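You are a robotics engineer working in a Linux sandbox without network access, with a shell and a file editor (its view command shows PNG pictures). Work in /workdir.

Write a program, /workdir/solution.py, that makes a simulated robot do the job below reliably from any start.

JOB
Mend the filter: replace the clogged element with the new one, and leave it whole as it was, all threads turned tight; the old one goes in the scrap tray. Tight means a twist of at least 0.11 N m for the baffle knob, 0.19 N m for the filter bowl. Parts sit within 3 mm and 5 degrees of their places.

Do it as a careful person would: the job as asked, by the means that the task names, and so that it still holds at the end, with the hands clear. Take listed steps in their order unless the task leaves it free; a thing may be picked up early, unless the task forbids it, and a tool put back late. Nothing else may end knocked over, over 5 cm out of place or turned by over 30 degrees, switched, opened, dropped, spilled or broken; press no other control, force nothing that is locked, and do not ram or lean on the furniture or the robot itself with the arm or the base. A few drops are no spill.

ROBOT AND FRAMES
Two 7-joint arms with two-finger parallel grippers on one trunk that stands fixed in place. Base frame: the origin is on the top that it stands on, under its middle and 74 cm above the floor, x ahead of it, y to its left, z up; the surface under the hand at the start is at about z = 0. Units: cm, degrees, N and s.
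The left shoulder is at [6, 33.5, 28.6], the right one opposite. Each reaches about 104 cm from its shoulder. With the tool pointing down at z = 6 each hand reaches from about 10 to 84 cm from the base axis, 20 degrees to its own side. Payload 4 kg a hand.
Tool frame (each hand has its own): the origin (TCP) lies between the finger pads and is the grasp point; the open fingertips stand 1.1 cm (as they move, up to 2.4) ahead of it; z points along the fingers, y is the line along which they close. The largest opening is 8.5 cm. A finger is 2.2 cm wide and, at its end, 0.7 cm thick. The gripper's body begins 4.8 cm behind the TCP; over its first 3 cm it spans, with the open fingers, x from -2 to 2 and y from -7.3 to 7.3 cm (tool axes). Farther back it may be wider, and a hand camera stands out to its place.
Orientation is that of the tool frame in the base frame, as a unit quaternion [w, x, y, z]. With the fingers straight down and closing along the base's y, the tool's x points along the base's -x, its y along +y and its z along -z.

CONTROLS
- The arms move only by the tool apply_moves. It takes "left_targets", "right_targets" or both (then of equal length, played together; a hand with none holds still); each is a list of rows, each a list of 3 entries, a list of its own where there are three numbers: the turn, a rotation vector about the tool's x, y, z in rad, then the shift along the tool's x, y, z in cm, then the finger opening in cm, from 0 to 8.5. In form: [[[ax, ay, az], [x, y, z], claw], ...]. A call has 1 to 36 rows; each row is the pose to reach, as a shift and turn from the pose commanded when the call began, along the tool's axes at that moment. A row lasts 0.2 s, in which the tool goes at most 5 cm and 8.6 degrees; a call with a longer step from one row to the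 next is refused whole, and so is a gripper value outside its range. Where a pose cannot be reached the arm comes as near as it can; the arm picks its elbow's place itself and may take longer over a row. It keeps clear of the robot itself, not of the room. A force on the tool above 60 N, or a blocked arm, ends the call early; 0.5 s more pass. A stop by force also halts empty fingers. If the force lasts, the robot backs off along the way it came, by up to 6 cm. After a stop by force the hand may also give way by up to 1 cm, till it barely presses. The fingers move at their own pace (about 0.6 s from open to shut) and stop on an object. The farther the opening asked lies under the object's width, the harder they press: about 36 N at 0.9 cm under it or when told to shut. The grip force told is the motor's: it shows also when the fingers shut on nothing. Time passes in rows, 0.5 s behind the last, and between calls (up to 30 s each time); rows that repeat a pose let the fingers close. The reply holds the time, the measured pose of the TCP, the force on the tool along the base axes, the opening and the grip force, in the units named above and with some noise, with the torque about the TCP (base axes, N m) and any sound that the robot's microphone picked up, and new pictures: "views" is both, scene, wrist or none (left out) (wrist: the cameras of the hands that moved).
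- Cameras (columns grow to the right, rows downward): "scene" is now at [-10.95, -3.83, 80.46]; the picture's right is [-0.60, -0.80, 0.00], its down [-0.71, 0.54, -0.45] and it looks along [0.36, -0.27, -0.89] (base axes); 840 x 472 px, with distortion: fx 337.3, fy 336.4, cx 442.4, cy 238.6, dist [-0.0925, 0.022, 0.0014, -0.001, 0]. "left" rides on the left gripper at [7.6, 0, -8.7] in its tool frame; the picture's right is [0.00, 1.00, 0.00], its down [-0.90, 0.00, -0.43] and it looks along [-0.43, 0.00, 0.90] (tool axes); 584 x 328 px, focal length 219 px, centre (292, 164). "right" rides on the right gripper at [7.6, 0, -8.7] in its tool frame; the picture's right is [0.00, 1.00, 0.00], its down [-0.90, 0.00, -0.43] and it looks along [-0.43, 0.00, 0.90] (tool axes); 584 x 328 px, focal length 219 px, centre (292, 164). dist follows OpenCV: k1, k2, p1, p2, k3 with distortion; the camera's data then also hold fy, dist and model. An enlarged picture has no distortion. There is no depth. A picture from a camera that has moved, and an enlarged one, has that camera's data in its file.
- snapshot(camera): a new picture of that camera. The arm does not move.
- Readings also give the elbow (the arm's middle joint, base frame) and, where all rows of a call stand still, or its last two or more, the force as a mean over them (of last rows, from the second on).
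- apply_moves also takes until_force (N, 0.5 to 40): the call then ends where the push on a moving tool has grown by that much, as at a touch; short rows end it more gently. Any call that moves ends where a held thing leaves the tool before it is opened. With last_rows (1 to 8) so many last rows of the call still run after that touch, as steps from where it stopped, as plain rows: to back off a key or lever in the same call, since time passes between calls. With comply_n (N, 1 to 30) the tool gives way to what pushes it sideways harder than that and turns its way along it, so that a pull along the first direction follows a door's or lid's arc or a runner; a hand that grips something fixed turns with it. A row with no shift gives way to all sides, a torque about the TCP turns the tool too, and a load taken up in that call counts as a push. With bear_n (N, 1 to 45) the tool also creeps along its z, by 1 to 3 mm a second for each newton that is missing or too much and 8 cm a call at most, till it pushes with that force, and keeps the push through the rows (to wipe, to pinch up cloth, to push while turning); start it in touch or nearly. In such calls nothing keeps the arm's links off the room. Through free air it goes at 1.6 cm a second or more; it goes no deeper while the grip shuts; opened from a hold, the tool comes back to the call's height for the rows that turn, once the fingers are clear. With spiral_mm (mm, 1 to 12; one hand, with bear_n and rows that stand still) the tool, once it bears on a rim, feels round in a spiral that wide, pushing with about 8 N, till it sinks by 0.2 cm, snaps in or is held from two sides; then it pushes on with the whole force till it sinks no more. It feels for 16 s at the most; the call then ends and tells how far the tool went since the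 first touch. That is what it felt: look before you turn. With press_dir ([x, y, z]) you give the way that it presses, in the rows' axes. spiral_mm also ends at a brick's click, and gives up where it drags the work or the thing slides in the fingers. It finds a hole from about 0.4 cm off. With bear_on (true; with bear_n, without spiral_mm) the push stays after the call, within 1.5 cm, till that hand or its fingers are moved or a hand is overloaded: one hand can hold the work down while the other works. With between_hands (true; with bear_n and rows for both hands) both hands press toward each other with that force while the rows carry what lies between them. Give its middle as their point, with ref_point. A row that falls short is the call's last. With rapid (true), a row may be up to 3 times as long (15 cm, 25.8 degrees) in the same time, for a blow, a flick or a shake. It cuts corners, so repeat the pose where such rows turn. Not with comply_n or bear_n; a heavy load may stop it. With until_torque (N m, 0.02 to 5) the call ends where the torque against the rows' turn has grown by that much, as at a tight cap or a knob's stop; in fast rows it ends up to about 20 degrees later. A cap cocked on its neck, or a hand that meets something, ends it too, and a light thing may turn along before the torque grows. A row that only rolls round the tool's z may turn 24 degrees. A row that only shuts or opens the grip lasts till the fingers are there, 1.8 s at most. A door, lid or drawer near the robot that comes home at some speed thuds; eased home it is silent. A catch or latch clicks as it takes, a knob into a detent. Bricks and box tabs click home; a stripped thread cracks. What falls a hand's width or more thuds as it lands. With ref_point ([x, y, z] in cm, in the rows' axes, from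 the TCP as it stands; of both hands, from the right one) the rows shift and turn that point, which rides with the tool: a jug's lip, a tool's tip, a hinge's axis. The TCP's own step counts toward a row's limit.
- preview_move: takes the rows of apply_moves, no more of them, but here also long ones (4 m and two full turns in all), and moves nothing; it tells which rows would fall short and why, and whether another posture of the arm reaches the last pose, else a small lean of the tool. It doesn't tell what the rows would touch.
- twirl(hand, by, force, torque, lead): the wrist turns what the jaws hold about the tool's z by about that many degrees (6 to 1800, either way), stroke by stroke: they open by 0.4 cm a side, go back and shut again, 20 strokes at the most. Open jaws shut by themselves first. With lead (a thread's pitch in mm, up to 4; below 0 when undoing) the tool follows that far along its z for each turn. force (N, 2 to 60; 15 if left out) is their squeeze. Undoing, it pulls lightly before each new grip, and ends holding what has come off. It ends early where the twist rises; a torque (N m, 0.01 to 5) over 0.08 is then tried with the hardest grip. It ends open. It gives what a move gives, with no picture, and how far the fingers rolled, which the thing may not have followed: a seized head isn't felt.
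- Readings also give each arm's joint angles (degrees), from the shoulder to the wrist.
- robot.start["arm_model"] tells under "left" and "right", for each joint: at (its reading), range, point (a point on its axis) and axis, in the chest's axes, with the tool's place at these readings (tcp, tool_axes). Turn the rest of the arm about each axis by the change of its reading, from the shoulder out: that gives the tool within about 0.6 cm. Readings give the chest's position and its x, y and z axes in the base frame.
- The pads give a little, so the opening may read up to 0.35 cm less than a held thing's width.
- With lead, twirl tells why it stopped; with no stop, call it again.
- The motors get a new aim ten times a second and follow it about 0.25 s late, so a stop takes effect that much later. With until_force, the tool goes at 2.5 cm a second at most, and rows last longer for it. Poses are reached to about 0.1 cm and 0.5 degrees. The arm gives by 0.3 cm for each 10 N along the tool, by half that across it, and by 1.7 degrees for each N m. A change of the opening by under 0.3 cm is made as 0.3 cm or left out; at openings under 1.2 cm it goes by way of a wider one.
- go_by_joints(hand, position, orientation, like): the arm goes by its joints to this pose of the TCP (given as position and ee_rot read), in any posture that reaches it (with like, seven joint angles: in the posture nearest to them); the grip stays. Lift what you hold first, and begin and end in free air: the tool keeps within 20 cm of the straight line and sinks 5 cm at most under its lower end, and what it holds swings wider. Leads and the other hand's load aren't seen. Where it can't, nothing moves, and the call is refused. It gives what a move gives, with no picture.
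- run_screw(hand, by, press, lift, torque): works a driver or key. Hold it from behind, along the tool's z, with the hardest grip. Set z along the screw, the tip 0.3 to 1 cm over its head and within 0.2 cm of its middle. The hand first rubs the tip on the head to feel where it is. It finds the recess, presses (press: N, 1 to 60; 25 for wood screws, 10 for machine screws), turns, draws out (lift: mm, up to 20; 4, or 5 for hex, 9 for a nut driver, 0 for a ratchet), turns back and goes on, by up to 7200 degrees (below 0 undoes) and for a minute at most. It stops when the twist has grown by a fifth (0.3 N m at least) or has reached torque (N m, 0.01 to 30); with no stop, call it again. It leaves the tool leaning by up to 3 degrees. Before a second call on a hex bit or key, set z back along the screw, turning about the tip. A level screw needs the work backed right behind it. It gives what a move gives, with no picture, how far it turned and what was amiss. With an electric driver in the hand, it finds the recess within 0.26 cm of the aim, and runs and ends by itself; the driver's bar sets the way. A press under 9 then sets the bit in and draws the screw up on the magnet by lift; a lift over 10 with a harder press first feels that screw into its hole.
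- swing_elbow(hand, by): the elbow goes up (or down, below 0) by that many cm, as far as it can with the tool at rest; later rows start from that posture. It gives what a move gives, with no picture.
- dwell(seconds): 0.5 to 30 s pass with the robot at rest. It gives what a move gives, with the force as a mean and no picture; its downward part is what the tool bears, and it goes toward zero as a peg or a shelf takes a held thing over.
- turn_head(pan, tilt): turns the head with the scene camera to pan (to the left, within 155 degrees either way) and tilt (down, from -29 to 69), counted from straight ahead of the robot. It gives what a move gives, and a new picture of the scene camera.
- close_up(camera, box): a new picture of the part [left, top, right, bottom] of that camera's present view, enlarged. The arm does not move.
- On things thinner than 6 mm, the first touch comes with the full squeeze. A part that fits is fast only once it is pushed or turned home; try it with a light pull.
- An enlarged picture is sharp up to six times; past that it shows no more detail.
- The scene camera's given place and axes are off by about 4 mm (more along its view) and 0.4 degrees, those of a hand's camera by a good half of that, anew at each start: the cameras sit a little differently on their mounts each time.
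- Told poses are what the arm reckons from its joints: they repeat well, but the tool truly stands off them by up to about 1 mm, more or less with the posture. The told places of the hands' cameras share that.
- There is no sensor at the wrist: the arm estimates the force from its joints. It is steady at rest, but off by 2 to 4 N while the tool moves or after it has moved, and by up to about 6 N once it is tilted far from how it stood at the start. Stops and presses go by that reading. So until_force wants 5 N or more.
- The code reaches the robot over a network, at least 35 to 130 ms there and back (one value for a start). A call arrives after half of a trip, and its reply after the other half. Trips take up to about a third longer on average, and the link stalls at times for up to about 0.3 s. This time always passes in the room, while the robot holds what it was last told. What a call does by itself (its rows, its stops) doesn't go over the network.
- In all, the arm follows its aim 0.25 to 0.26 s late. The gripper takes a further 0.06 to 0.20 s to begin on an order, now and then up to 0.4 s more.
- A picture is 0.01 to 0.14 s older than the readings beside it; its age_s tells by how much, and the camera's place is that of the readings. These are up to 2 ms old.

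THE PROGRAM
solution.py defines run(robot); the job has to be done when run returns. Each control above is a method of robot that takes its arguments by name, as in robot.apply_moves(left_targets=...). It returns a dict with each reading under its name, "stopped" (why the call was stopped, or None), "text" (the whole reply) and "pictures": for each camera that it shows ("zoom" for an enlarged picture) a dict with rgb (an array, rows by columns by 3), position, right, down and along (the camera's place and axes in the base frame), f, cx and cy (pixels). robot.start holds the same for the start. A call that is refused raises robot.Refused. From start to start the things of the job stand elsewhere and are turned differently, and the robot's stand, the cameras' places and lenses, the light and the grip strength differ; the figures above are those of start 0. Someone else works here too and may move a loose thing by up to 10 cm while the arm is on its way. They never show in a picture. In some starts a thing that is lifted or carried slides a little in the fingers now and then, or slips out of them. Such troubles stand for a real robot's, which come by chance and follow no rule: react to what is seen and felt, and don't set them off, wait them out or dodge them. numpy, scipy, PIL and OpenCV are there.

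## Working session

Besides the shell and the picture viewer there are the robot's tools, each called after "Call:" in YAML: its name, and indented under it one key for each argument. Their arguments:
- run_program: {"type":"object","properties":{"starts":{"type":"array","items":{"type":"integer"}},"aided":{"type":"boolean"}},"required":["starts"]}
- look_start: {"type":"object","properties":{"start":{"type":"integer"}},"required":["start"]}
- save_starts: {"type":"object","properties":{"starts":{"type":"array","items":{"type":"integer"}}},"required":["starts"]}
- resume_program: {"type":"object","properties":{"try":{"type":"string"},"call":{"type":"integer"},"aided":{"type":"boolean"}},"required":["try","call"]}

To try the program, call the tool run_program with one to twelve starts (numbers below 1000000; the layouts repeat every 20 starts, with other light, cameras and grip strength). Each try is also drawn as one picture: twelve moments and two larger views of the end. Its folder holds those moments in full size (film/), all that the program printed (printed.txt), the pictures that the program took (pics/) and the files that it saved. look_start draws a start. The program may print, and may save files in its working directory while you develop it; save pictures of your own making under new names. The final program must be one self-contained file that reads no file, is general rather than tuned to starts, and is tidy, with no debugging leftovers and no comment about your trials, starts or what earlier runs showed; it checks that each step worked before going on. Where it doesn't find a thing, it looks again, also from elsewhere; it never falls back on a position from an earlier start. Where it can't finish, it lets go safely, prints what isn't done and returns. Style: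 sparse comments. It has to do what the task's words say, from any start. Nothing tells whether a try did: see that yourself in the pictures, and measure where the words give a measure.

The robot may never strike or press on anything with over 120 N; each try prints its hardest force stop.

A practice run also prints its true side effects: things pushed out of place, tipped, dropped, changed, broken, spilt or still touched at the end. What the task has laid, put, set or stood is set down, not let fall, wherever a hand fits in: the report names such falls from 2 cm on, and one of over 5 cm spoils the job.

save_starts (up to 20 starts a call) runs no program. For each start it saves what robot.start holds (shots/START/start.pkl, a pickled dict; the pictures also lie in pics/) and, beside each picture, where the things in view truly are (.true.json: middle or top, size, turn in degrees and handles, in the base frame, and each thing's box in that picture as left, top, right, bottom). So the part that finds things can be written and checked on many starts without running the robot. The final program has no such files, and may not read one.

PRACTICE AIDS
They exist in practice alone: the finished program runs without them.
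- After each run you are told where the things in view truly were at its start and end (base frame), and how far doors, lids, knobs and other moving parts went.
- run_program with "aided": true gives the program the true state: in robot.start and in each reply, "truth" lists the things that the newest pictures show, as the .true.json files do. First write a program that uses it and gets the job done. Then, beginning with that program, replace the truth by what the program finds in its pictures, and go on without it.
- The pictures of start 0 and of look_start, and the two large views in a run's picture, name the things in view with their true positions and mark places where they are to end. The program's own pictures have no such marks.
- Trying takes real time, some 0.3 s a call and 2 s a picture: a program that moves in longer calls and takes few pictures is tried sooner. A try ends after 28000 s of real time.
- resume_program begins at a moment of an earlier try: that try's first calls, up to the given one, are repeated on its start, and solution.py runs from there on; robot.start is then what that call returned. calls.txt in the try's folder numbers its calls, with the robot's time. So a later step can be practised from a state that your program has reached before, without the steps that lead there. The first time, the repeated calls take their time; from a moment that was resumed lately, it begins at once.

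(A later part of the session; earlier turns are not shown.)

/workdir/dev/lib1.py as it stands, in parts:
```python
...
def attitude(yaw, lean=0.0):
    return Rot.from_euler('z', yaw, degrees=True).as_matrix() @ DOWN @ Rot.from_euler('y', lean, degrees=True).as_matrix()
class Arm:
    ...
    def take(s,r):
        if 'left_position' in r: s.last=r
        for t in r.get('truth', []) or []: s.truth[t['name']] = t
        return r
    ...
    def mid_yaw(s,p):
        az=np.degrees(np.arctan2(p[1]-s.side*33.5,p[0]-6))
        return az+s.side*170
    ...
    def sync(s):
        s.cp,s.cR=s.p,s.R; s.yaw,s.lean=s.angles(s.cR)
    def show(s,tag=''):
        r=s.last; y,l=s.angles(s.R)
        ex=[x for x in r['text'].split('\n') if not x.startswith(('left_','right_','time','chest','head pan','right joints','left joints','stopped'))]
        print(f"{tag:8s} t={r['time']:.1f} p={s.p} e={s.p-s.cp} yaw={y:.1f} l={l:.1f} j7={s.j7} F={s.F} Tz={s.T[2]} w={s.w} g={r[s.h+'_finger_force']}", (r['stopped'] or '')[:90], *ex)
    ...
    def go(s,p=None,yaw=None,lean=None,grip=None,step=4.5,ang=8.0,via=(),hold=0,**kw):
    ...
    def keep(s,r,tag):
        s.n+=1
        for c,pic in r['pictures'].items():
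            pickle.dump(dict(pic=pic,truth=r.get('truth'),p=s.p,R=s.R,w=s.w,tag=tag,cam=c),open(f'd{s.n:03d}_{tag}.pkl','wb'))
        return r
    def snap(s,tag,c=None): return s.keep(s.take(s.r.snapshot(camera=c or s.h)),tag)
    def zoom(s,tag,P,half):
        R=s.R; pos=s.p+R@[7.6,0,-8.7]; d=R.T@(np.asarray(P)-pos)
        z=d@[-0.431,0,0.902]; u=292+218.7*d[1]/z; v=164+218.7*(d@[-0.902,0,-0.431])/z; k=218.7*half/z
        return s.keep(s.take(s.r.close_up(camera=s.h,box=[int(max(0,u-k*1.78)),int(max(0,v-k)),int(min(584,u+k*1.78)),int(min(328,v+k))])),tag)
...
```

Call:
run_program:
  starts: [4,103,110]
  aided: true

```text
start 4: the program ran to its end; ended at 193 s after 135 calls; force stops 0; side effects: none; picture: runs/010_start4/film.png
truly, at the start (base frame, cm): new element middle [31.2, 11.6, 1.8], turned -121.0 degrees; filter bowl middle [21.0, 3.0, 9.2], turned -90.0 degrees; bowl guard middle [21.0, 3.0, 8.8], turned -90.0 degrees; scrap tray top [28.7, -10.5, 0.4], turned -120.0 degrees; leaflet middle [50.2, -5.7, 13.3], turned -95.0 degrees; push-in bulb middle [40.5, 38.1, 3.2], turned -90.0 degrees; push-in bulb middle [40.5, 43.9, 3.2], turned -90.0 degrees; socket sleeve middle [34.4, 37.8, 1.3], turned -90.0 degrees; scrap tray middle [28.7, -10.5, 1.4], turned -120.0 degrees; push-in bulb middle [40.5, 49.7, 3.2], turned -90.0 degrees; socket sleeve middle [34.1, 43.6, 1.3], turned -90.0 degrees; socket sleeve middle [33.8, 49.4, 1.3], turned -90.0 degrees; spacer ring middle [28.2, 44.1, 0.5], turned -90.0 degrees; push-in bulb middle [40.5, 55.5, 3.2], turned -90.0 degrees; socket sleeve middle [33.5, 55.2, 1.3], turned -90.0 degrees; spacer ring middle [26.6, 49.8, 0.5], turned -90.0 degrees
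truly, at the end (base frame, cm): swirl ring middle [21.0, 3.0, 5.3], turned -90.0 degrees; new element middle [31.2, 11.6, 1.8], turned -121.0 degrees; baffle knob middle [21.0, 3.0, 10.4], turned -94.0 degrees; filter bowl middle [12.2, 20.2, 4.6], turned -48.0 degrees; bowl guard middle [21.2, 26.8, 4.2], turned -94.0 degrees; clogged element middle [20.9, 3.0, 7.8], turned -90.0 degrees; scrap tray top [28.7, -10.5, 0.4], turned -120.0 degrees; scrap tray middle [28.7, -10.5, 1.4], turned -120.0 degrees; leaflet middle [50.2, -5.7, 13.3], turned -95.0 degrees; push-in bulb middle [40.5, 43.9, 3.2], turned -90.0 degrees; push-in bulb middle [40.5, 38.1, 3.2], turned -90.0 degrees; push-in bulb middle [40.5, 49.7, 3.2], turned -90.0 degrees; socket sleeve middle [34.4, 37.8, 1.3], turned -90.0 degrees; socket sleeve middle [34.1, 43.6, 1.3], turned -90.0 degrees; push-in bulb middle [40.5, 55.5, 3.2], turned -90.0 degrees; socket sleeve middle [33.8, 49.4, 1.3], turned -90.0 degrees
t=108.8 p=[20.98  3.01 10.5 ] e=[-0.02  0.01 -0.25] yaw=47.6 l=0.0 j7=99.1 F=[ 1.2  2.2 -9. ] Tz=0.02 w=4.85 g=46.0 
undo640  t=119.4 p=[20.97  3.01 10.71] e=[-0.03  0.01 -0.22] yaw=47.9 l=-0.1 j7=107.2 F=[ 1.9 -0.4 -6.9] Tz=-0.01 w=4.79 g=43.1 
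undo960  t=130.5 p=[21.02  2.97 11.13] e=[ 0.02 -0.03  0.03] yaw=47.6 l=-0.1 j7=101.8 F=[ 2.2 -0.7 -1.6] Tz=-0.1 w=4.79 g=44.1 
carry    t=138.7 p=[12.91 18.97  6.49] e=[-0.09 -0.03 -0.11] yaw=-149.6 l=0.1 j7=-71.6 F=[ 2.4 -0.3  0.5] Tz=-0.13 w=4.79 g=43.4 
set      t=140.4 p=[12.97 19.01  5.75] e=[0. 0. 0.] yaw=-149.6 l=0.1 j7=-71.7 F=[ 2.  -0.4  1.7] Tz=-0.15 w=4.79 g=44.5 stopped in row 6 (right hand): the force on the tool changed by as much as was asked; the 
carry    t=143.8 p=[20.93  2.85 14.48] e=[-0.07 -0.15 -0.02] yaw=-149.6 l=-0.0 j7=-55.0 F=[2.2 2.2 1. ] Tz=-0.13 w=7.57 g=0.1 
free [-0.07, -0.08, -0.06, -0.07]
grip [-0.17, 0.06, 0.04, -0.09]
undo z=12.45 yaw=-145.1 Fz=-1.0 Tz=0.0 w=2.6 g=43.9 
undo z=12.46 yaw=-140.1 Fz=1.0 Tz=-0.16 w=2.6 g=44.8 
undo z=12.46 yaw=-135.0 Fz=1.3 Tz=-0.14 w=2.6 g=44.3 
undo z=12.46 yaw=-129.9 Fz=-0.9 Tz=-0.26 w=2.6 g=44.5 
undo z=12.46 yaw=-125.0 Fz=0.3 Tz=-0.18 w=2.6 g=44.5 
undo z=12.46 yaw=-120.0 Fz=-1.0 Tz=-0.12 w=2.6 g=45.5 
undo z=12.46 yaw=-114.9 Fz=-0.1 Tz=-0.14 w=2.6 g=44.7 
undo z=12.46 yaw=-110.1 Fz=0.1 Tz=-0.06 w=2.6 g=44.2 
    T baffle knob ([21.0, 3.0, 10.4], 10.0, 0, [9.6, 11.2])
stop z=12.46 yaw=-92.1 Fz=1.5 Tz=-0.2 w=2.6 g=44.7 stopped in row 5 (right hand):
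[-0.2, -0.18, -0.18, -0.17]
    T baffle knob ([21.0, 3.0, 10.4], -32.0, 0, [9.6, 11.2])
more z=12.45 yaw=-99.7 Fz=0.6 Tz=-0.14 w=2.6 g=45.0 
more z=12.45 yaw=-108.0 Fz=-0.3 Tz=-0.04 w=2.6 g=45.3 
more z=12.45 yaw=-115.7 Fz=-0.9 Tz=-0.15 w=2.6 g=44.2 
more z=12.46 yaw=-123.8 Fz=0.3 Tz=-0.18 w=2.6 g=44.2 
more z=12.45 yaw=-131.8 Fz=-0.8 Tz=-0.14 w=2.6 g=45.2 
more z=12.45 yaw=-139.6 Fz=-0.7 Tz=-0.05 w=2.6 g=44.7 
more z=12.45 yaw=-147.4 Fz=0.6 Tz=-0.05 w=2.6 g=44.3 
more z=12.44 yaw=-154.9 Fz=0.2 Tz=0.19 w=2.6 g=44.5 
more z=12.43 yaw=-163.3 Fz=0.5 Tz=0.0 w=2.57 g=42.6 
more z=12.43 yaw=-171.3 Fz=-1.8 Tz=0.27 w=2.52 g=42.8 
    T baffle knob ([21.0, 3.0, 10.4], -95.0, 0, [9.6, 11.2])
    T baffle knob ([21.0, 3.0, 10.4], 33.0, 0, [9.6, 11.2])
twirl    t=193.3 p=[20.96  2.97 12.43] e=[0. 0. 0.] yaw=-108.7 l=0.2 j7=-21.3 F=[ 2.4 -1.4  1.7] Tz=-0.1 w=3.81 g=0.1 the twist at the wrist rose to the torque asked for fingers rolled: 117.0 strokes: 3
    T baffle knob ([21.0, 3.0, 10.4], -94.0, 0, [9.6, 11.2])

start 103: the program ran to its end; ended at 193 s after 135 calls; force stops 0; side effects: none; picture: runs/010_start103/film.png
truly, at the start (base frame, cm): new element middle [31.6, -1.5, 1.8], turned 127.0 degrees; filter bowl middle [21.0, -7.0, 9.2], turned -90.0 degrees; bowl guard middle [21.0, -7.0, 8.8], turned -90.0 degrees; scrap tray top [38.7, -18.8, 0.4], turned -66.0 degrees; leaflet middle [57.3, 4.1, 13.3], turned -91.0 degrees; scrap tray middle [38.7, -18.8, 1.4], turned -66.0 degrees; push-in bulb middle [40.5, 28.1, 3.2], turned -90.0 degrees
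truly, at the end (base frame, cm): swirl ring middle [21.0, -7.0, 5.3], turned -90.0 degrees; new element middle [31.6, -1.5, 1.8], turned 127.0 degrees; baffle knob middle [21.0, -7.0, 10.4], turned -114.0 degrees; filter bowl middle [12.7, 8.9, 4.6], turned -32.0 degrees; bowl guard middle [21.0, 17.1, 4.2], turned -93.0 degrees; clogged element middle [21.0, -7.0, 7.8], turned -90.0 degrees; scrap tray top [38.7, -18.8, 0.4], turned -66.0 degrees; scrap tray middle [38.7, -18.8, 1.4], turned -66.0 degrees; leaflet middle [57.3, 4.1, 13.3], turned -91.0 degrees; push-in bulb middle [40.5, 39.7, 3.2], turned -90.0 degrees; push-in bulb middle [40.5, 45.5, 3.2], turned -90.0 degrees; push-in bulb middle [40.5, 33.9, 3.2], turned -90.0 degrees; socket sleeve middle [34.4, 27.8, 1.3], turned -90.0 degrees; socket sleeve middle [33.8, 39.4, 1.3], turned -90.0 degrees; socket sleeve middle [33.5, 45.2, 1.3], turned -90.0 degrees; push-in bulb middle [40.5, 28.1, 3.2], turned -90.0 degrees
t=109.9 p=[21.12 -6.93 10.52] e=[ 0.12  0.07 -0.23] yaw=37.9 l=-0.3 j7=81.8 F=[ 2.2  2.6 -6.1] Tz=0.09 w=4.8 g=41.9 
undo640  t=120.5 p=[21.11 -6.92 10.78] e=[ 0.11  0.08 -0.15] yaw=37.4 l=-0.4 j7=95.5 F=[ 2.5  0.3 -3.6] Tz=0.04 w=4.84 g=47.2 
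undo960  t=131.3 p=[21.02 -6.96 11.13] e=[0.02 0.04 0.03] yaw=37.6 l=-0.1 j7=92.4 F=[ 0.2  0.1 -0.7] Tz=0.02 w=4.84 g=45.2 
carry    t=139.5 p=[12.74  8.85  6.63] e=[-0.26 -0.15  0.03] yaw=-149.3 l=0.2 j7=-73.1 F=[ 0.4  0.3 -0.1] Tz=-0.02 w=4.84 g=44.6 
set      t=141.1 p=[12.8   8.94  5.8 ] e=[0. 0. 0.] yaw=-149.3 l=0.2 j7=-73.5 F=[ 0.  -1.3  1.5] Tz=-0.05 w=4.84 g=44.3 stopped in row 5 (right hand): the force on the tool changed by as much as was asked; the 
carry    t=144.7 p=[21.03 -7.1  14.47] e=[ 0.03 -0.1  -0.03] yaw=-149.3 l=-0.2 j7=-42.1 F=[-0.6 -0.1  1.1] Tz=0.07 w=7.53 g=0.1 
free [0.19, 0.2, 0.17, 0.19]
grip [0.02, 0.08, 0.31, 0.13]
undo z=12.47 yaw=-144.5 Fz=1.2 Tz=-0.1 w=2.61 g=43.1 
undo z=12.47 yaw=-139.6 Fz=1.1 Tz=-0.04 w=2.61 g=42.6 
undo z=12.48 yaw=-134.5 Fz=1.0 Tz=-0.03 w=2.61 g=43.0 
undo z=12.48 yaw=-129.1 Fz=0.5 Tz=0.07 w=2.61 g=42.9 
undo z=12.48 yaw=-124.5 Fz=2.0 Tz=0.09 w=2.61 g=42.5 
undo z=12.48 yaw=-119.2 Fz=1.2 Tz=0.08 w=2.61 g=42.6 
undo z=12.47 yaw=-114.3 Fz=0.4 Tz=-0.02 w=2.61 g=43.0 
undo z=12.47 yaw=-109.4 Fz=2.2 Tz=0.07 w=2.61 g=42.6 
    T baffle knob ([21.0, -7.0, 10.4], 10.0, 0, [9.6, 11.2])
stop z=12.46 yaw=-163.8 Fz=0.6 Tz=-0.11 w=2.57 g=41.9 stopped in row 12 (right hand)
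[-0.14, -0.12, -0.05, -0.08]
    T baffle knob ([21.0, -7.0, 10.4], -96.0, 0, [9.6, 11.2])
more z=12.47 yaw=-170.7 Fz=1.4 Tz=0.33 w=2.54 g=40.9 
more z=12.46 yaw=-178.9 Fz=1.9 Tz=0.28 w=2.54 g=40.3 
more z=12.46 yaw=-186.5 Fz=0.5 Tz=0.41 w=2.54 g=40.8 
more z=12.46 yaw=-194.6 Fz=0.3 Tz=0.55 w=2.57 g=41.6 
more z=12.46 yaw=-202.8 Fz=0.8 Tz=0.44 w=2.61 g=42.7 
more z=12.46 yaw=-211.1 Fz=0.8 Tz=0.15 w=2.57 g=42.6 
more z=12.46 yaw=-219.0 Fz=-0.6 Tz=0.37 w=2.54 g=40.7 
more z=12.46 yaw=-226.4 Fz=0.2 Tz=0.5 w=2.57 g=41.4 
more z=12.46 yaw=-234.9 Fz=1.0 Tz=0.4 w=2.61 g=42.9 
more z=12.46 yaw=-243.3 Fz=1.3 Tz=0.23 w=2.57 g=42.2 
    T baffle knob ([21.0, -7.0, 10.4], -117.0, 0, [9.6, 11.2])
    T baffle knob ([21.0, -7.0, 10.4], -113.0, 0, [9.6, 11.2])
twirl    t=193.1 p=[21.05 -6.96 12.45] e=[0. 0. 0.] yaw=-127.4 l=-0.3 j7=-27.2 F=[ 0.1 -0.8 -0.3] Tz=-0.04 w=3.94 g=0.1 the twist at the wrist rose to the torque asked for fingers rolled: 8.0 strokes: 2
    T baffle knob ([21.0, -7.0, 10.4], -114.0, 0, [9.6, 11.2])

start 110: the program ran to its end; ended at 200 s after 135 calls; force stops 0; side effects: none; picture: runs/010_start110/film.png
truly, at the start (base frame, cm): new element middle [8.5, -3.3, 1.8], turned -42.0 degrees; filter bowl middle [21.0, -2.0, 9.2], turned -90.0 degrees; bowl guard middle [21.0, -2.0, 8.8], turned -90.0 degrees; clogged element middle [21.0, -2.0, 7.8], turned -90.0 degrees; scrap tray top [31.0, -19.4, 0.4], turned -108.0 degrees; leaflet middle [54.1, -3.9, 13.3], turned -95.0 degrees; scrap tray middle [31.0, -19.4, 1.4], turned -108.0 degrees
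truly, at the end (base frame, cm): swirl ring middle [21.0, -2.0, 5.3], turned -90.0 degrees; new element middle [8.5, -3.3, 1.8], turned -42.0 degrees; baffle knob middle [21.0, -2.0, 10.4], turned -92.0 degrees; filter bowl middle [13.1, 14.1, 4.6], turned -41.0 degrees; bowl guard middle [21.0, 22.0, 4.2], turned -94.0 degrees; clogged element middle [21.0, -2.0, 7.8], turned -90.0 degrees; scrap tray top [31.0, -19.4, 0.4], turned -108.0 degrees; scrap tray middle [31.0, -19.4, 1.4], turned -108.0 degrees; leaflet middle [54.1, -3.9, 13.3], turned -95.0 degrees; push-in bulb middle [40.5, 44.7, 3.2], turned -90.0 degrees; push-in bulb middle [40.5, 38.9, 3.2], turned -90.0 degrees; socket sleeve middle [34.4, 32.8, 1.3], turned -90.0 degrees; push-in bulb middle [40.5, 50.5, 3.2], turned -90.0 degrees; push-in bulb middle [40.5, 33.1, 3.2], turned -90.0 degrees; socket sleeve middle [33.8, 44.4, 1.3], turned -90.0 degrees; socket sleeve middle [34.1, 38.6, 1.3], turned -90.0 degrees
[21.05 -1.95 10.5 ] e=[ 0.05  0.05 -0.25] yaw=41.5 l=0.0 j7=83.3 F=[-3.3 -0.5 -8.1] Tz=-0.14 w=4.8 g=36.8 
undo640  t=122.5 p=[21.04 -1.94 10.68] e=[ 0.04  0.06 -0.25] yaw=41.0 l=-0.1 j7=96.0 F=[-2.3  1.6 -6.6] Tz=-0.26 w=4.8 g=37.2 
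undo960  t=133.2 p=[21.12 -1.93 11.03] e=[ 0.12  0.07 -0.07] yaw=41.1 l=0.0 j7=93.8 F=[-3.  -1.4 -2.7] Tz=-0.05 w=4.84 g=38.8 
carry    t=141.4 p=[13.01 14.03  6.55] e=[ 0.01  0.03 -0.05] yaw=-149.3 l=0.0 j7=-73.5 F=[ 0.7  0.3 -1.7] Tz=-0.06 w=4.84 g=39.2 
set      t=143.2 p=[13.01 14.03  5.7 ] e=[0. 0. 0.] yaw=-149.3 l=0.0 j7=-73.7 F=[ 0.4  0.2 -0.2] Tz=-0.01 w=4.84 g=39.5 stopped in row 6 (right hand): the force on the tool changed by as much as was asked; the 
carry    t=146.4 p=[21.01 -2.11 14.49] e=[ 0.01 -0.11 -0.01] yaw=-149.3 l=0.0 j7=-51.2 F=[ 0.1 -1.2 -1.3] Tz=0.04 w=7.53 g=0.0 
free [0.02, 0.03, 0.03, 0.03]
grip [-0.21, -0.1, -0.31, -0.13]
undo z=12.45 yaw=-144.7 Fz=-1.7 Tz=-0.11 w=2.6 g=36.0 
undo z=12.45 yaw=-139.4 Fz=-1.2 Tz=0.15 w=2.6 g=35.5 
undo z=12.45 yaw=-134.6 Fz=-1.5 Tz=0.01 w=2.6 g=36.0 
undo z=12.45 yaw=-129.6 Fz=-2.1 Tz=-0.2 w=2.6 g=35.9 
undo z=12.45 yaw=-124.6 Fz=-1.3 Tz=0.06 w=2.6 g=36.0 
undo z=12.46 yaw=-119.5 Fz=-2.3 Tz=-0.1 w=2.6 g=36.2 
undo z=12.46 yaw=-114.5 Fz=-0.8 Tz=-0.11 w=2.6 g=36.4 
undo z=12.46 yaw=-109.6 Fz=-0.6 Tz=-0.06 w=2.6 g=36.2 
    T baffle knob ([21.0, -2.0, 10.4], 10.0, 0, [9.6, 11.2])
stop z=12.46 yaw=-177.9 Fz=-2.3 Tz=-0.38 w=2.51 g=34.2 stopped in row 13 (right hand)
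[-0.22, -0.06, -0.28, -0.15]
    T baffle knob ([21.0, -2.0, 10.4], -102.0, 0, [9.6, 11.2])
more z=12.42 yaw=-184.6 Fz=-2.3 Tz=0.33 w=2.57 g=35.3 
more z=12.42 yaw=-192.9 Fz=-2.4 Tz=0.01 w=2.6 g=35.4 
more z=12.41 yaw=-200.9 Fz=-2.4 Tz=0.21 w=2.57 g=35.1 
more z=12.41 yaw=-208.6 Fz=-1.9 Tz=0.36 w=2.51 g=33.5 
more z=12.40 yaw=-216.7 Fz=-0.5 Tz=0.38 w=2.6 g=36.1 
more z=12.40 yaw=-225.0 Fz=-2.3 Tz=0.25 w=2.6 g=35.5 
more z=12.40 yaw=-233.1 Fz=-2.3 Tz=0.0 w=2.57 g=33.9 
more z=12.40 yaw=-240.4 Fz=-1.7 Tz=0.27 w=2.51 g=34.1 
more z=12.39 yaw=-248.5 Fz=-2.4 Tz=0.25 w=2.6 g=35.5 
more z=12.39 yaw=-256.9 Fz=-2.4 Tz=0.15 w=2.6 g=35.6 
    T baffle knob ([21.0, -2.0, 10.4], -102.0, 0, [9.6, 11.2])
    T baffle knob ([21.0, -2.0, 10.4], 5.0, 0, [9.6, 11.2])
twirl    t=199.4 p=[21.02 -1.99 12.39] e=[0. 0. 0.] yaw=-167.7 l=-0.1 j7=-66.1 F=[-0.6 -1.7 -2.2] Tz=-0.18 w=3.81 g=0.1 the twist at the wrist rose to the torque asked for fingers rolled: 98.0 strokes: 3
    T baffle knob ([21.0, -2.0, 10.4], -92.0, 0, [9.6, 11.2])
```

```bash
cd /workdir; for s in 4 103 110; do echo == $s; sed -n '1,/^undo320/p' runs/010_start$s/printed.txt | cut -c1-130; done; tail -n 3 runs/010_start4/calls.txt
```

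```text
== 4
pop z=12.27 yaw=-150.1 Fz=-5.2 Tz=-0.25 w=5.59 g=43.6  heard: pop
back z=10.53 yaw=-149.9 Fz=0.6 Tz=-0.14 w=5.59 g=43.1 stopped in row 15 (right hand)
    T bowl guard ([21.0, 3.0, 9.0], -90.0, 0, [4.7, 13.2])
push z=10.53 yaw=-149.9 Fz=5.1 Tz=-0.15 w=5.59 g=43.8 
push z=10.52 yaw=-149.9 Fz=9.3 Tz=-0.16 w=5.59 g=43.5 
push z=10.51 yaw=-149.9 Fz=14.0 Tz=-0.16 w=5.59 g=43.4 
push z=10.51 yaw=-149.9 Fz=18.9 Tz=-0.15 w=5.59 g=43.5 
push z=10.46 yaw=-149.8 Fz=21.6 Tz=-0.12 w=5.59 g=42.2 
push z=10.19 yaw=-149.9 Fz=20.1 Tz=-0.19 w=5.56 g=41.7 
push z=10.19 yaw=-149.9 Fz=25.5 Tz=-0.19 w=5.56 g=41.8 
push z=10.08 yaw=-149.9 Fz=26.6 Tz=-0.18 w=5.56 g=42.6 
    T bowl guard ([21.1, 3.0, 8.9], -93.0, 1, [4.7, 13.2])
pull z=10.44 yaw=-149.9 Fz=-1.2 Tz=-0.13 w=5.56 g=41.2 
pull z=10.56 yaw=-149.9 Fz=-2.4 Tz=-0.13 w=5.56 g=41.5 
pull z=10.90 yaw=-149.9 Fz=-0.8 Tz=-0.19 w=5.56 g=40.7 
pull z=11.02 yaw=-149.9 Fz=-1.2 Tz=-0.21 w=5.56 g=41.6 
pull z=11.25 yaw=-149.9 Fz=-1.0 Tz=-0.24 w=5.56 g=41.5 
pull z=11.43 yaw=-149.9 Fz=-0.9 Tz=-0.19 w=5.56 g=41.7 
carry    t=45.1 p=[21.08 26.82  6.55] e=[ 0.08 -0.18 -0.05] yaw=-149.9 l=-0.2 j7=-62.3 F=[ 2.2 -0.5 -2.1] Tz=-0.03 w=5.56 g=41.8 
set      t=47.0 p=[21.08 26.82  5.51] e=[0. 0. 0.] yaw=-149.9 l=-0.2 j7=-62.5 F=[ 0.6 -0.9  0.7] Tz=0.08 w=5.56 g=41.9 stopped in 
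carry    t=51.6 p=[21.    2.99 15.87] e=[ 0.   -0.01 -0.13] yaw=-149.9 l=-0.2 j7=-56.7 F=[ 2.9 -1.1  0.3] Tz=-0.06 w=8.52 g=0.1 
free [-0.12, -0.12, -0.1, -0.11] [-0.09, -0.09, -0.12]
grip [-0.08, -0.07, -0.02, -0.02]
undo z=10.17 yaw=-145.4 Fz=0.0 Tz=-0.44 w=4.79 g=43.1 
undo z=10.17 yaw=-140.7 Fz=0.9 Tz=-0.41 w=4.79 g=42.7 
undo z=10.17 yaw=-135.4 Fz=0.2 Tz=-0.31 w=4.79 g=42.6 
undo z=10.17 yaw=-130.5 Fz=-0.2 Tz=-0.35 w=4.79 g=42.8 
undo z=10.18 yaw=-125.4 Fz=0.3 Tz=-0.15 w=4.79 g=43.1 
undo z=10.18 yaw=-120.2 Fz=0.7 Tz=-0.21 w=4.79 g=42.9 
undo z=10.18 yaw=-115.2 Fz=0.3 Tz=-0.18 w=4.79 g=43.0 
undo z=10.19 yaw=-110.1 Fz=0.9 Tz=-0.13 w=4.79 g=43.1 
    T filter bowl ([21.0, 3.0, 9.3], 10.0, 0, [4.7, 13.9])
stop z=10.21 yaw=-83.0 Fz=0.6 Tz=-0.08 w=4.79 g=43.3 stopped in row 4 (right hand):
[-0.05, -0.07, -0.07, -0.09]
    T filter bowl ([21.0, 3.0, 9.3], -23.0, 0, [4.6, 13.9])
more z=10.21 yaw=-90.8 Fz=-0.6 Tz=0.04 w=4.79 g=42.7 
more z=10.21 yaw=-98.8 Fz=1.0 Tz=-0.06 w=4.79 g=41.9 
more z=10.21 yaw=-106.8 Fz=-0.9 Tz=-0.18 w=4.79 g=42.6 
more z=10.20 yaw=-114.7 Fz=1.3 Tz=-0.13 w=4.79 g=42.5 
more z=10.20 yaw=-122.8 Fz=-0.7 Tz=-0.07 w=4.79 g=43.2 
more z=10.20 yaw=-130.6 Fz=1.1 Tz=0.09 w=4.79 g=42.5 
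more z=10.19 yaw=-138.5 Fz=0.7 Tz=0.16 w=4.79 g=42.6 
more z=10.19 yaw=-146.3 Fz=0.6 Tz=0.35 w=4.79 g=42.7 
more z=10.19 yaw=-153.2 Fz=-1.1 Tz=0.73 w=4.85 g=44.2 
more z=10.20 yaw=-161.9 Fz=0.4 Tz=0.44 w=4.85 g=44.1 
more z=10.17 yaw=-169.2 Fz=1.0 Tz=0.76 w=4.76 g=41.7 
more z=10.19 yaw=-177.4 Fz=-0.7 Tz=0.88 w=4.85 g=45.1 
more z=10.20 yaw=-186.3 Fz=-2.7 Tz=0.56 w=4.85 g=43.8 
more z=10.18 yaw=-192.9 Fz=1.1 Tz=0.94 w=4.79 g=42.4 
more z=10.19 yaw=-201.6 Fz=-0.5 Tz=0.75 w=4.85 g=45.2 
more z=10.19 yaw=-210.2 Fz=-1.5 Tz=0.37 w=4.79 g=43.1 
    T filter bowl ([21.0, 3.0, 9.2], -90.0, 0, [4.6, 13.8])
free [-0.19, -0.21, -0.19, -0.19]
undo320  t=108.8 p=[20.98  3.01 10.5 ] e=[-0.02  0.01 -0.25] yaw=47.6 l=0.0 j7=99.1 F=[ 1.2  2.2 -9. ] Tz=0.02 w=4.85 g=46.0 
== 103
pop z=11.63 yaw=-149.8 Fz=-24.0 Tz=-0.02 w=5.62 g=43.1  heard: pop
back z=10.59 yaw=-150.0 Fz=-0.1 Tz=-0.05 w=5.62 g=43.0 stopped in row 15 (right hand)
    T bowl guard ([21.0, -7.0, 9.0], -91.0, 0, [4.7, 13.2])
push z=10.58 yaw=-150.1 Fz=5.8 Tz=-0.03 w=5.62 g=43.1 
push z=10.58 yaw=-150.0 Fz=11.8 Tz=0.0 w=5.62 g=42.9 
push z=10.57 yaw=-150.0 Fz=17.0 Tz=0.01 w=5.62 g=42.8 
push z=10.50 yaw=-149.9 Fz=20.9 Tz=0.09 w=5.62 g=43.2 
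push z=10.50 yaw=-150.0 Fz=25.2 Tz=0.08 w=5.62 g=42.8 
push z=10.14 yaw=-149.6 Fz=22.9 Tz=0.31 w=5.58 g=43.3  heard: snap
push z=10.14 yaw=-149.8 Fz=26.9 Tz=0.2 w=5.58 g=41.7 
push z=9.86 yaw=-149.7 Fz=27.6 Tz=0.24 w=5.58 g=43.8 
    T bowl guard ([21.0, -7.0, 8.8], -93.0, 0, [4.6, 13.0])
pull z=10.30 yaw=-150.3 Fz=-4.4 Tz=-0.07 w=5.58 g=42.8 
pull z=10.30 yaw=-150.3 Fz=-11.4 Tz=-0.09 w=5.58 g=43.0 
pull z=10.30 yaw=-150.3 Fz=-18.5 Tz=-0.09 w=5.58 g=42.6 
pull z=11.23 yaw=-150.2 Fz=-1.9 Tz=-0.18 w=5.58 g=42.5  heard: pop
pull z=11.34 yaw=-150.2 Fz=-2.5 Tz=-0.23 w=5.58 g=42.8 
pull z=11.56 yaw=-150.2 Fz=-1.8 Tz=-0.25 w=5.58 g=42.5 
carry    t=44.5 p=[20.95 17.09  6.64] e=[-0.05  0.09  0.04] yaw=-150.2 l=-0.1 j7=-66.1 F=[-0.9 -1.2  0.8] Tz=0.05 w=5.58 g=43.1 
set      t=46.3 p=[20.91 17.1   5.76] e=[0. 0. 0.] yaw=-150.2 l=-0.1 j7=-66.5 F=[-0.2 -0.3  0.8] Tz=0.02 w=5.58 g=42.7 stopped in 
carry    t=50.2 p=[21.06 -7.04 15.99] e=[ 0.06 -0.04 -0.01] yaw=-150.2 l=-0.1 j7=-46.0 F=[ 1.1 -0.4  1. ] Tz=0.08 w=8.5 g=0.0 
free [0.11, 0.11, 0.1, 0.12] [0.11, 0.1, 0.11]
grip [0.15, 0.15, 0.19, 0.2]
undo z=10.33 yaw=-145.7 Fz=-0.4 Tz=-0.3 w=4.8 g=43.2 
undo z=10.34 yaw=-140.7 Fz=0.8 Tz=-0.38 w=4.8 g=42.7 
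undo z=10.34 yaw=-135.3 Fz=1.1 Tz=-0.16 w=4.8 g=43.2 
undo z=10.35 yaw=-130.5 Fz=-0.2 Tz=0.01 w=4.8 g=42.9 
undo z=10.35 yaw=-125.4 Fz=-1.1 Tz=-0.13 w=4.8 g=43.0 
undo z=10.35 yaw=-120.0 Fz=1.2 Tz=-0.05 w=4.8 g=42.7 
undo z=10.36 yaw=-115.0 Fz=2.5 Tz=0.02 w=4.8 g=43.1 
undo z=10.36 yaw=-110.4 Fz=4.3 Tz=-0.2 w=4.8 g=42.7 
    T filter bowl ([21.0, -7.0, 9.3], 10.0, 0, [4.7, 13.9])
stop z=10.35 yaw=-144.0 Fz=0.8 Tz=-0.35 w=4.8 g=42.8 stopped in row 10 (right hand)
[-0.36, -0.37, -0.35, -0.33]
    T filter bowl ([21.0, -7.0, 9.2], -84.0, 0, [4.6, 13.8])
more z=10.35 yaw=-149.9 Fz=1.4 Tz=0.88 w=4.8 g=43.3 
more z=10.33 yaw=-158.1 Fz=0.9 Tz=0.75 w=4.84 g=45.1 
more z=10.34 yaw=-166.6 Fz=0.7 Tz=0.4 w=4.8 g=42.6 
more z=10.31 yaw=-173.0 Fz=1.8 Tz=1.24 w=4.8 g=43.3 
more z=10.32 yaw=-182.2 Fz=2.0 Tz=0.58 w=4.84 g=44.5 
more z=10.32 yaw=-190.1 Fz=1.1 Tz=0.57 w=4.76 g=42.1 
more z=10.33 yaw=-197.5 Fz=0.3 Tz=0.95 w=4.84 g=44.1 
more z=10.31 yaw=-206.4 Fz=0.9 Tz=0.46 w=4.84 g=44.1 
more z=10.31 yaw=-213.6 Fz=-0.4 Tz=1.01 w=4.76 g=41.6 
more z=10.30 yaw=-222.1 Fz=1.4 Tz=0.76 w=4.84 g=44.9 
more z=10.32 yaw=-230.4 Fz=0.3 Tz=0.51 w=4.84 g=43.3 
more z=10.31 yaw=-237.5 Fz=-0.8 Tz=0.87 w=4.8 g=42.1 
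more z=10.31 yaw=-245.9 Fz=0.4 Tz=0.87 w=4.84 g=45.0 
more z=10.30 yaw=-254.6 Fz=0.1 Tz=0.39 w=4.8 g=42.9 
more z=10.30 yaw=-261.2 Fz=0.6 Tz=1.17 w=4.8 g=42.5 
more z=10.30 yaw=-270.3 Fz=0.1 Tz=0.62 w=4.84 g=45.0 
    T filter bowl ([21.0, -7.0, 9.2], -90.0, 0, [4.6, 13.8])
free [-0.11, -0.11, -0.1, -0.1]
undo320  t=109.9 p=[21.12 -6.93 10.52] e=[ 0.12  0.07 -0.23] yaw=37.9 l=-0.3 j7=81.8 F=[ 2.2  2.6 -6.1] Tz=0.09 w=4.8 g=41.9 
== 110
pop z=12.38 yaw=-149.9 Fz=-3.4 Tz=-0.13 w=5.61 g=36.8  heard: pop
back z=11.04 yaw=-149.9 Fz=0.3 Tz=-0.06 w=5.61 g=35.7 stopped in row 12 (right hand)
    T bowl guard ([21.0, -1.9, 9.0], -92.0, 1, [4.7, 13.2])
push z=11.02 yaw=-149.9 Fz=3.8 Tz=-0.06 w=5.61 g=35.7 
push z=11.01 yaw=-149.9 Fz=9.2 Tz=-0.06 w=5.61 g=35.4 
push z=11.00 yaw=-149.9 Fz=14.2 Tz=-0.06 w=5.61 g=35.8 
push z=10.91 yaw=-149.9 Fz=17.6 Tz=-0.07 w=5.61 g=35.9  heard: snap
push z=10.91 yaw=-149.9 Fz=23.2 Tz=-0.08 w=5.61 g=36.2 
push z=10.52 yaw=-149.5 Fz=17.8 Tz=0.08 w=5.55 g=36.5 
push z=10.52 yaw=-149.7 Fz=23.0 Tz=0.01 w=5.55 g=35.6 
push z=10.11 yaw=-149.5 Fz=16.9 Tz=0.2 w=5.55 g=36.3 
    T bowl guard ([21.0, -2.0, 8.8], -93.0, 0, [4.6, 13.0])
pull z=10.24 yaw=-150.2 Fz=-8.1 Tz=-0.11 w=5.55 g=34.7 
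pull z=10.24 yaw=-150.2 Fz=-14.6 Tz=-0.1 w=5.55 g=34.9 
pull z=10.24 yaw=-150.2 Fz=-20.6 Tz=-0.11 w=5.55 g=35.6 
pull z=11.10 yaw=-150.2 Fz=-3.4 Tz=-0.18 w=5.55 g=35.6  heard: pop
pull z=11.26 yaw=-150.2 Fz=-3.6 Tz=-0.14 w=5.55 g=35.7 
pull z=11.46 yaw=-150.2 Fz=-3.3 Tz=-0.12 w=5.55 g=35.3 
carry    t=46.2 p=[21.05 22.09  6.62] e=[0.05 0.09 0.02] yaw=-150.1 l=-0.2 j7=-64.2 F=[ 0.5  0.  -1.4] Tz=0.06 w=5.55 g=35.3 
set      t=47.5 p=[21.01 22.06  6.34] e=[0. 0. 0.] yaw=-150.1 l=-0.2 j7=-64.2 F=[ 0.6 -0.5 -0.8] Tz=-0.21 w=5.55 g=35.6 stopped in
carry    t=51.4 p=[21.01 -2.06 16.01] e=[ 0.01 -0.06  0.01] yaw=-150.1 l=0.1 j7=-52.1 F=[ 1.1 -2.1 -2. ] Tz=0.12 w=8.53 g=0.1 
free [-0.03, -0.03, -0.04, -0.04] [-0.03, -0.03, -0.03]
grip [0.09, 0.1, 0.1, 0.1]
undo z=10.26 yaw=-145.6 Fz=-0.4 Tz=-0.49 w=4.8 g=36.5 
undo z=10.26 yaw=-140.5 Fz=-1.0 Tz=-0.33 w=4.8 g=35.6 
undo z=10.26 yaw=-135.4 Fz=-2.0 Tz=-0.22 w=4.8 g=36.0 
undo z=10.27 yaw=-130.7 Fz=-1.7 Tz=-0.18 w=4.8 g=35.5 
undo z=10.27 yaw=-125.4 Fz=-2.4 Tz=-0.01 w=4.8 g=35.5 
undo z=10.27 yaw=-120.0 Fz=-1.3 Tz=-0.12 w=4.8 g=35.4 
undo z=10.28 yaw=-115.1 Fz=-1.1 Tz=-0.1 w=4.8 g=35.8 
undo z=10.28 yaw=-110.2 Fz=-2.3 Tz=0.07 w=4.8 g=35.9 
    T filter bowl ([21.0, -2.0, 9.3], 9.0, 0, [4.7, 13.9])
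stop z=10.24 yaw=-150.3 Fz=-0.5 Tz=-0.26 w=4.84 g=37.2 stopped in row 10 (right hand)
[-0.27, -0.26, -0.25, -0.23]
    T filter bowl ([21.0, -2.0, 9.2], -86.0, 0, [4.6, 13.8])
more z=10.23 yaw=-156.5 Fz=-0.3 Tz=0.64 w=4.84 g=37.8 
more z=10.22 yaw=-164.9 Fz=-1.7 Tz=0.42 w=4.8 g=36.7 
more z=10.23 yaw=-171.9 Fz=0.2 Tz=1.14 w=4.8 g=36.6 
more z=10.22 yaw=-180.8 Fz=-1.3 Tz=0.49 w=4.84 g=38.9 
more z=10.22 yaw=-189.1 Fz=-2.1 Tz=0.34 w=4.8 g=36.3 
more z=10.24 yaw=-195.7 Fz=-1.1 Tz=0.88 w=4.8 g=37.1 
more z=10.26 yaw=-204.7 Fz=-0.6 Tz=0.53 w=4.84 g=38.4 
more z=10.26 yaw=-213.0 Fz=-2.0 Tz=0.44 w=4.77 g=35.5 
more z=10.24 yaw=-220.6 Fz=-1.7 Tz=0.59 w=4.84 g=37.6 
more z=10.22 yaw=-229.1 Fz=-2.5 Tz=0.47 w=4.84 g=37.9 
more z=10.22 yaw=-236.6 Fz=-2.8 Tz=0.46 w=4.77 g=35.1 
more z=10.22 yaw=-244.5 Fz=-2.7 Tz=0.59 w=4.84 g=38.1 
more z=10.20 yaw=-253.1 Fz=-2.0 Tz=0.71 w=4.84 g=37.2 
more z=10.22 yaw=-260.2 Fz=-0.3 Tz=0.99 w=4.8 g=35.3 
more z=10.20 yaw=-268.5 Fz=-2.3 Tz=0.67 w=4.84 g=37.6 
more z=10.21 yaw=-277.0 Fz=-1.8 Tz=0.33 w=4.8 g=36.8 
    T filter bowl ([21.0, -2.0, 9.2], -90.0, 0, [4.6, 13.8])
free [-0.16, -0.16, -0.16, -0.16]
undo320  t=111.8 p=[21.05 -1.95 10.5 ] e=[ 0.05  0.05 -0.25] yaw=41.5 l=0.0 j7=83.3 F=[-3.3 -0.5 -8.1] Tz=-0.14 w=4.8 g=36.8 
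133 177.7 s snapshot
134 193.3 s twirl
135 193.4 s snapshot
```

```bash
cd /workdir && ls runs/010_start4/film runs/010_start4; python3 - <<'E'
import pickle,glob
for s in (4,103,110):
    for f in sorted(glob.glob(f'runs/010_start{s}/d0*.pkl')):
        d=pickle.load(open(f,'rb'))
        print(s,f[-16:],[(t['name'][:11],t['centre'],t['yaw']) for t in d['truth'] if t['name'] in('filter bowl','bowl guard')])
E
```

```text
runs/010_start4:
calls.txt
d001_head.pkl
d002_guard_in.pkl
d003_b.pkl
d004_b.pkl
d005_b.pkl
d006_k.pkl
d007_k.pkl
d008_k.pkl
d009_k.pkl
d010_k.pkl
film
film.png
pics
printed.txt
solution.py

runs/010_start4/film:
00_0s.png
01_18s.png
02_29s.png
03_47s.png
04_59s.png
05_75s.png
06_86s.png
07_103s.png
08_119s.png
09_147s.png
10_163s.png
11_193s.png
4 t4/d001_head.pkl [('filter bowl', [21.0, 3.0, 9.2], -90.0), ('bowl guard', [21.0, 3.0, 8.8], -90.0)]
4 002_guard_in.pkl [('filter bowl', [21.0, 3.0, 9.2], -90.0), ('bowl guard', [21.1, 3.0, 8.9], -93.0)]
4 tart4/d003_b.pkl [('filter bowl', [21.0, 3.0, 9.3], 10.0), ('bowl guard', [21.2, 26.8, 4.2], -94.0)]
4 tart4/d004_b.pkl [('filter bowl', [21.0, 3.0, 9.3], -23.0), ('bowl guard', [21.2, 26.8, 4.2], -94.0)]
4 tart4/d005_b.pkl [('filter bowl', [21.0, 3.0, 9.2], -90.0), ('bowl guard', [21.2, 26.8, 4.2], -94.0)]
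4 tart4/d006_k.pkl [('filter bowl', [12.2, 20.2, 4.6], -48.0), ('bowl guard', [21.2, 26.8, 4.2], -94.0)]
4 tart4/d007_k.pkl [('filter bowl', [12.2, 20.2, 4.6], -48.0), ('bowl guard', [21.2, 26.8, 4.2], -94.0)]
4 tart4/d008_k.pkl [('filter bowl', [12.2, 20.2, 4.6], -48.0), ('bowl guard', [21.2, 26.8, 4.2], -94.0)]
4 tart4/d009_k.pkl [('filter bowl', [12.2, 20.2, 4.6], -48.0), ('bowl guard', [21.2, 26.8, 4.2], -94.0)]
4 tart4/d010_k.pkl [('filter bowl', [12.2, 20.2, 4.6], -48.0), ('bowl guard', [21.2, 26.8, 4.2], -94.0)]
103 03/d001_head.pkl [('filter bowl', [21.0, -7.0, 9.2], -90.0), ('bowl guard', [21.0, -7.0, 8.8], -90.0)]
103 002_guard_in.pkl [('filter bowl', [21.0, -7.0, 9.2], -90.0), ('bowl guard', [21.0, -7.0, 8.8], -93.0)]
103 rt103/d003_b.pkl [('filter bowl', [21.0, -7.0, 9.3], 10.0), ('bowl guard', [21.0, 17.1, 4.2], -93.0)]
103 rt103/d004_b.pkl [('filter bowl', [21.0, -7.0, 9.2], -84.0), ('bowl guard', [21.0, 17.1, 4.2], -93.0)]
103 rt103/d005_b.pkl [('filter bowl', [21.0, -7.0, 9.2], -90.0), ('bowl guard', [21.0, 17.1, 4.2], -93.0)]
103 rt103/d006_k.pkl [('filter bowl', [12.7, 8.9, 4.6], -32.0), ('bowl guard', [21.0, 17.1, 4.2], -93.0)]
103 rt103/d007_k.pkl [('filter bowl', [12.7, 8.9, 4.6], -32.0), ('bowl guard', [21.0, 17.1, 4.2], -93.0)]
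103 rt103/d008_k.pkl [('filter bowl', [12.7, 8.9, 4.6], -32.0), ('bowl guard', [21.0, 17.1, 4.2], -93.0)]
103 rt103/d009_k.pkl [('filter bowl', [12.7, 8.9, 4.6], -32.0), ('bowl guard', [21.0, 17.1, 4.2], -93.0)]
103 rt103/d010_k.pkl [('filter bowl', [12.7, 8.9, 4.6], -32.0), ('bowl guard', [21.0, 17.1, 4.2], -93.0)]
110 10/d001_head.pkl [('filter bowl', [21.0, -2.0, 9.2], -90.0), ('bowl guard', [21.0, -2.0, 8.8], -90.0)]
110 002_guard_in.pkl [('filter bowl', [21.0, -2.0, 9.2], -90.0), ('bowl guard', [21.0, -2.0, 8.8], -93.0)]
110 rt110/d003_b.pkl [('filter bowl', [21.0, -2.0, 9.3], 9.0), ('bowl guard', [21.0, 22.0, 4.2], -94.0)]
110 rt110/d004_b.pkl [('filter bowl', [21.0, -2.0, 9.2], -86.0), ('bowl guard', [21.0, 22.0, 4.2], -94.0)]
110 rt110/d005_b.pkl [('filter bowl', [21.0, -2.0, 9.2], -90.0), ('bowl guard', [21.0, 22.0, 4.2], -94.0)]
110 rt110/d006_k.pkl [('filter bowl', [13.1, 14.1, 4.6], -41.0), ('bowl guard', [21.0, 22.0, 4.2], -94.0)]
110 rt110/d007_k.pkl [('filter bowl', [13.1, 14.1, 4.6], -41.0), ('bowl guard', [21.0, 22.0, 4.2], -94.0)]
110 rt110/d008_k.pkl [('filter bowl', [13.1, 14.1, 4.6], -41.0), ('bowl guard', [21.0, 22.0, 4.2], -94.0)]
110 rt110/d009_k.pkl [('filter bowl', [13.1, 14.1, 4.6], -41.0), ('bowl guard', [21.0, 22.0, 4.2], -94.0)]
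110 rt110/d010_k.pkl [('filter bowl', [13.1, 14.1, 4.6], -41.0), ('bowl guard', [21.0, 22.0, 4.2], -94.0)]
```

View /workdir/runs/010_start4/film.png

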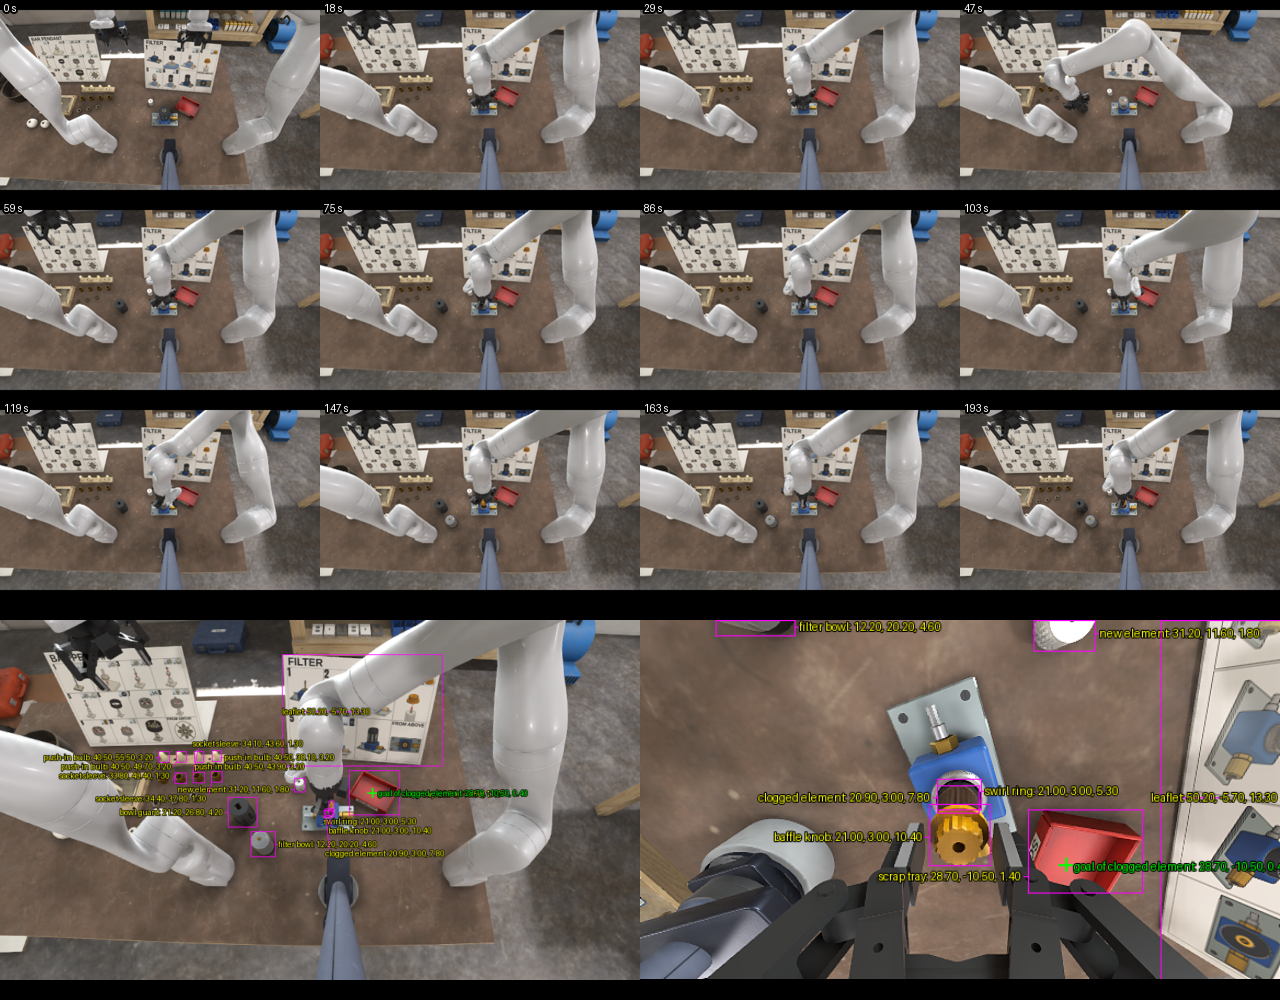

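```bash
cd /workdir && cat > dev/e8.py <<'E'
def run(robot):
    L=Arm(robot,'left'); a=Arm(robot,'right')
    L.go([36,42,41],L.mid_yaw([36,42])-min(L.j7,140),via=[(np.array([*L.cp[:2],max(L.cp[2],36)]),L.yaw,0,8.5)]); 
    if L.last['stopped'] or np.linalg.norm(L.p-[36,42,41])>1: L.show('left')
    a.take(L.last); a.go([min(a.cp[0],38),a.cp[1],42])
    q=Rot.from_matrix(attitude(-150)).as_quat()
    a.take(robot.go_by_joints(hand='right',position=[36,-14,38],orientation=[q[3],q[0],q[1],q[2]],like=[10,10,-30,90,8,80,-20])); a.sync()
    print(a.last['time'],a.last['right_joint angles'])
    r=a.keep(a.take(robot.turn_head(pan=0,tilt=66)),'head')
    p=r['pictures']['scene']; P=np.array([[x,y,0] for x in (-2,52) for y in (-38,38)])-p['position']
    u=p['cx']+p['f']*(P@p['right'])/(P@p['along']); v=p['cy']+p['f']*(P@p['down'])/(P@p['along'])
    a.keep(a.take(robot.close_up(camera='scene',box=[int(max(0,u.min())),int(max(0,v.min())),int(min(840,u.max())),int(min(472,v.max()))])),'survey')
    xy=np.array(a.truth['bowl guard']['centre'][:2])
    a.go([30,0,32],-180); a.snap('vantage')
    a.go([*xy,30],-240); a.snap('vantage')
    a.go([*(xy+[0.5,-0.4]),18],-240); a.zoom('cal',[*xy,13],4.5)
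    a.go([*xy,17],-240); a.zoom('cal',[*xy,13],3.6)
    a.go([*xy,17],-60,ang=13); a.zoom('cal',[*xy,13],3.6)
    a.go([*xy,30],-60); a.snap('vantage')
    if np.abs(a.p-a.cp).max()>0.4: a.show('short')
E
cat dev/lib1.py dev/e8.py > solution.py
```

```text
(no output)
```

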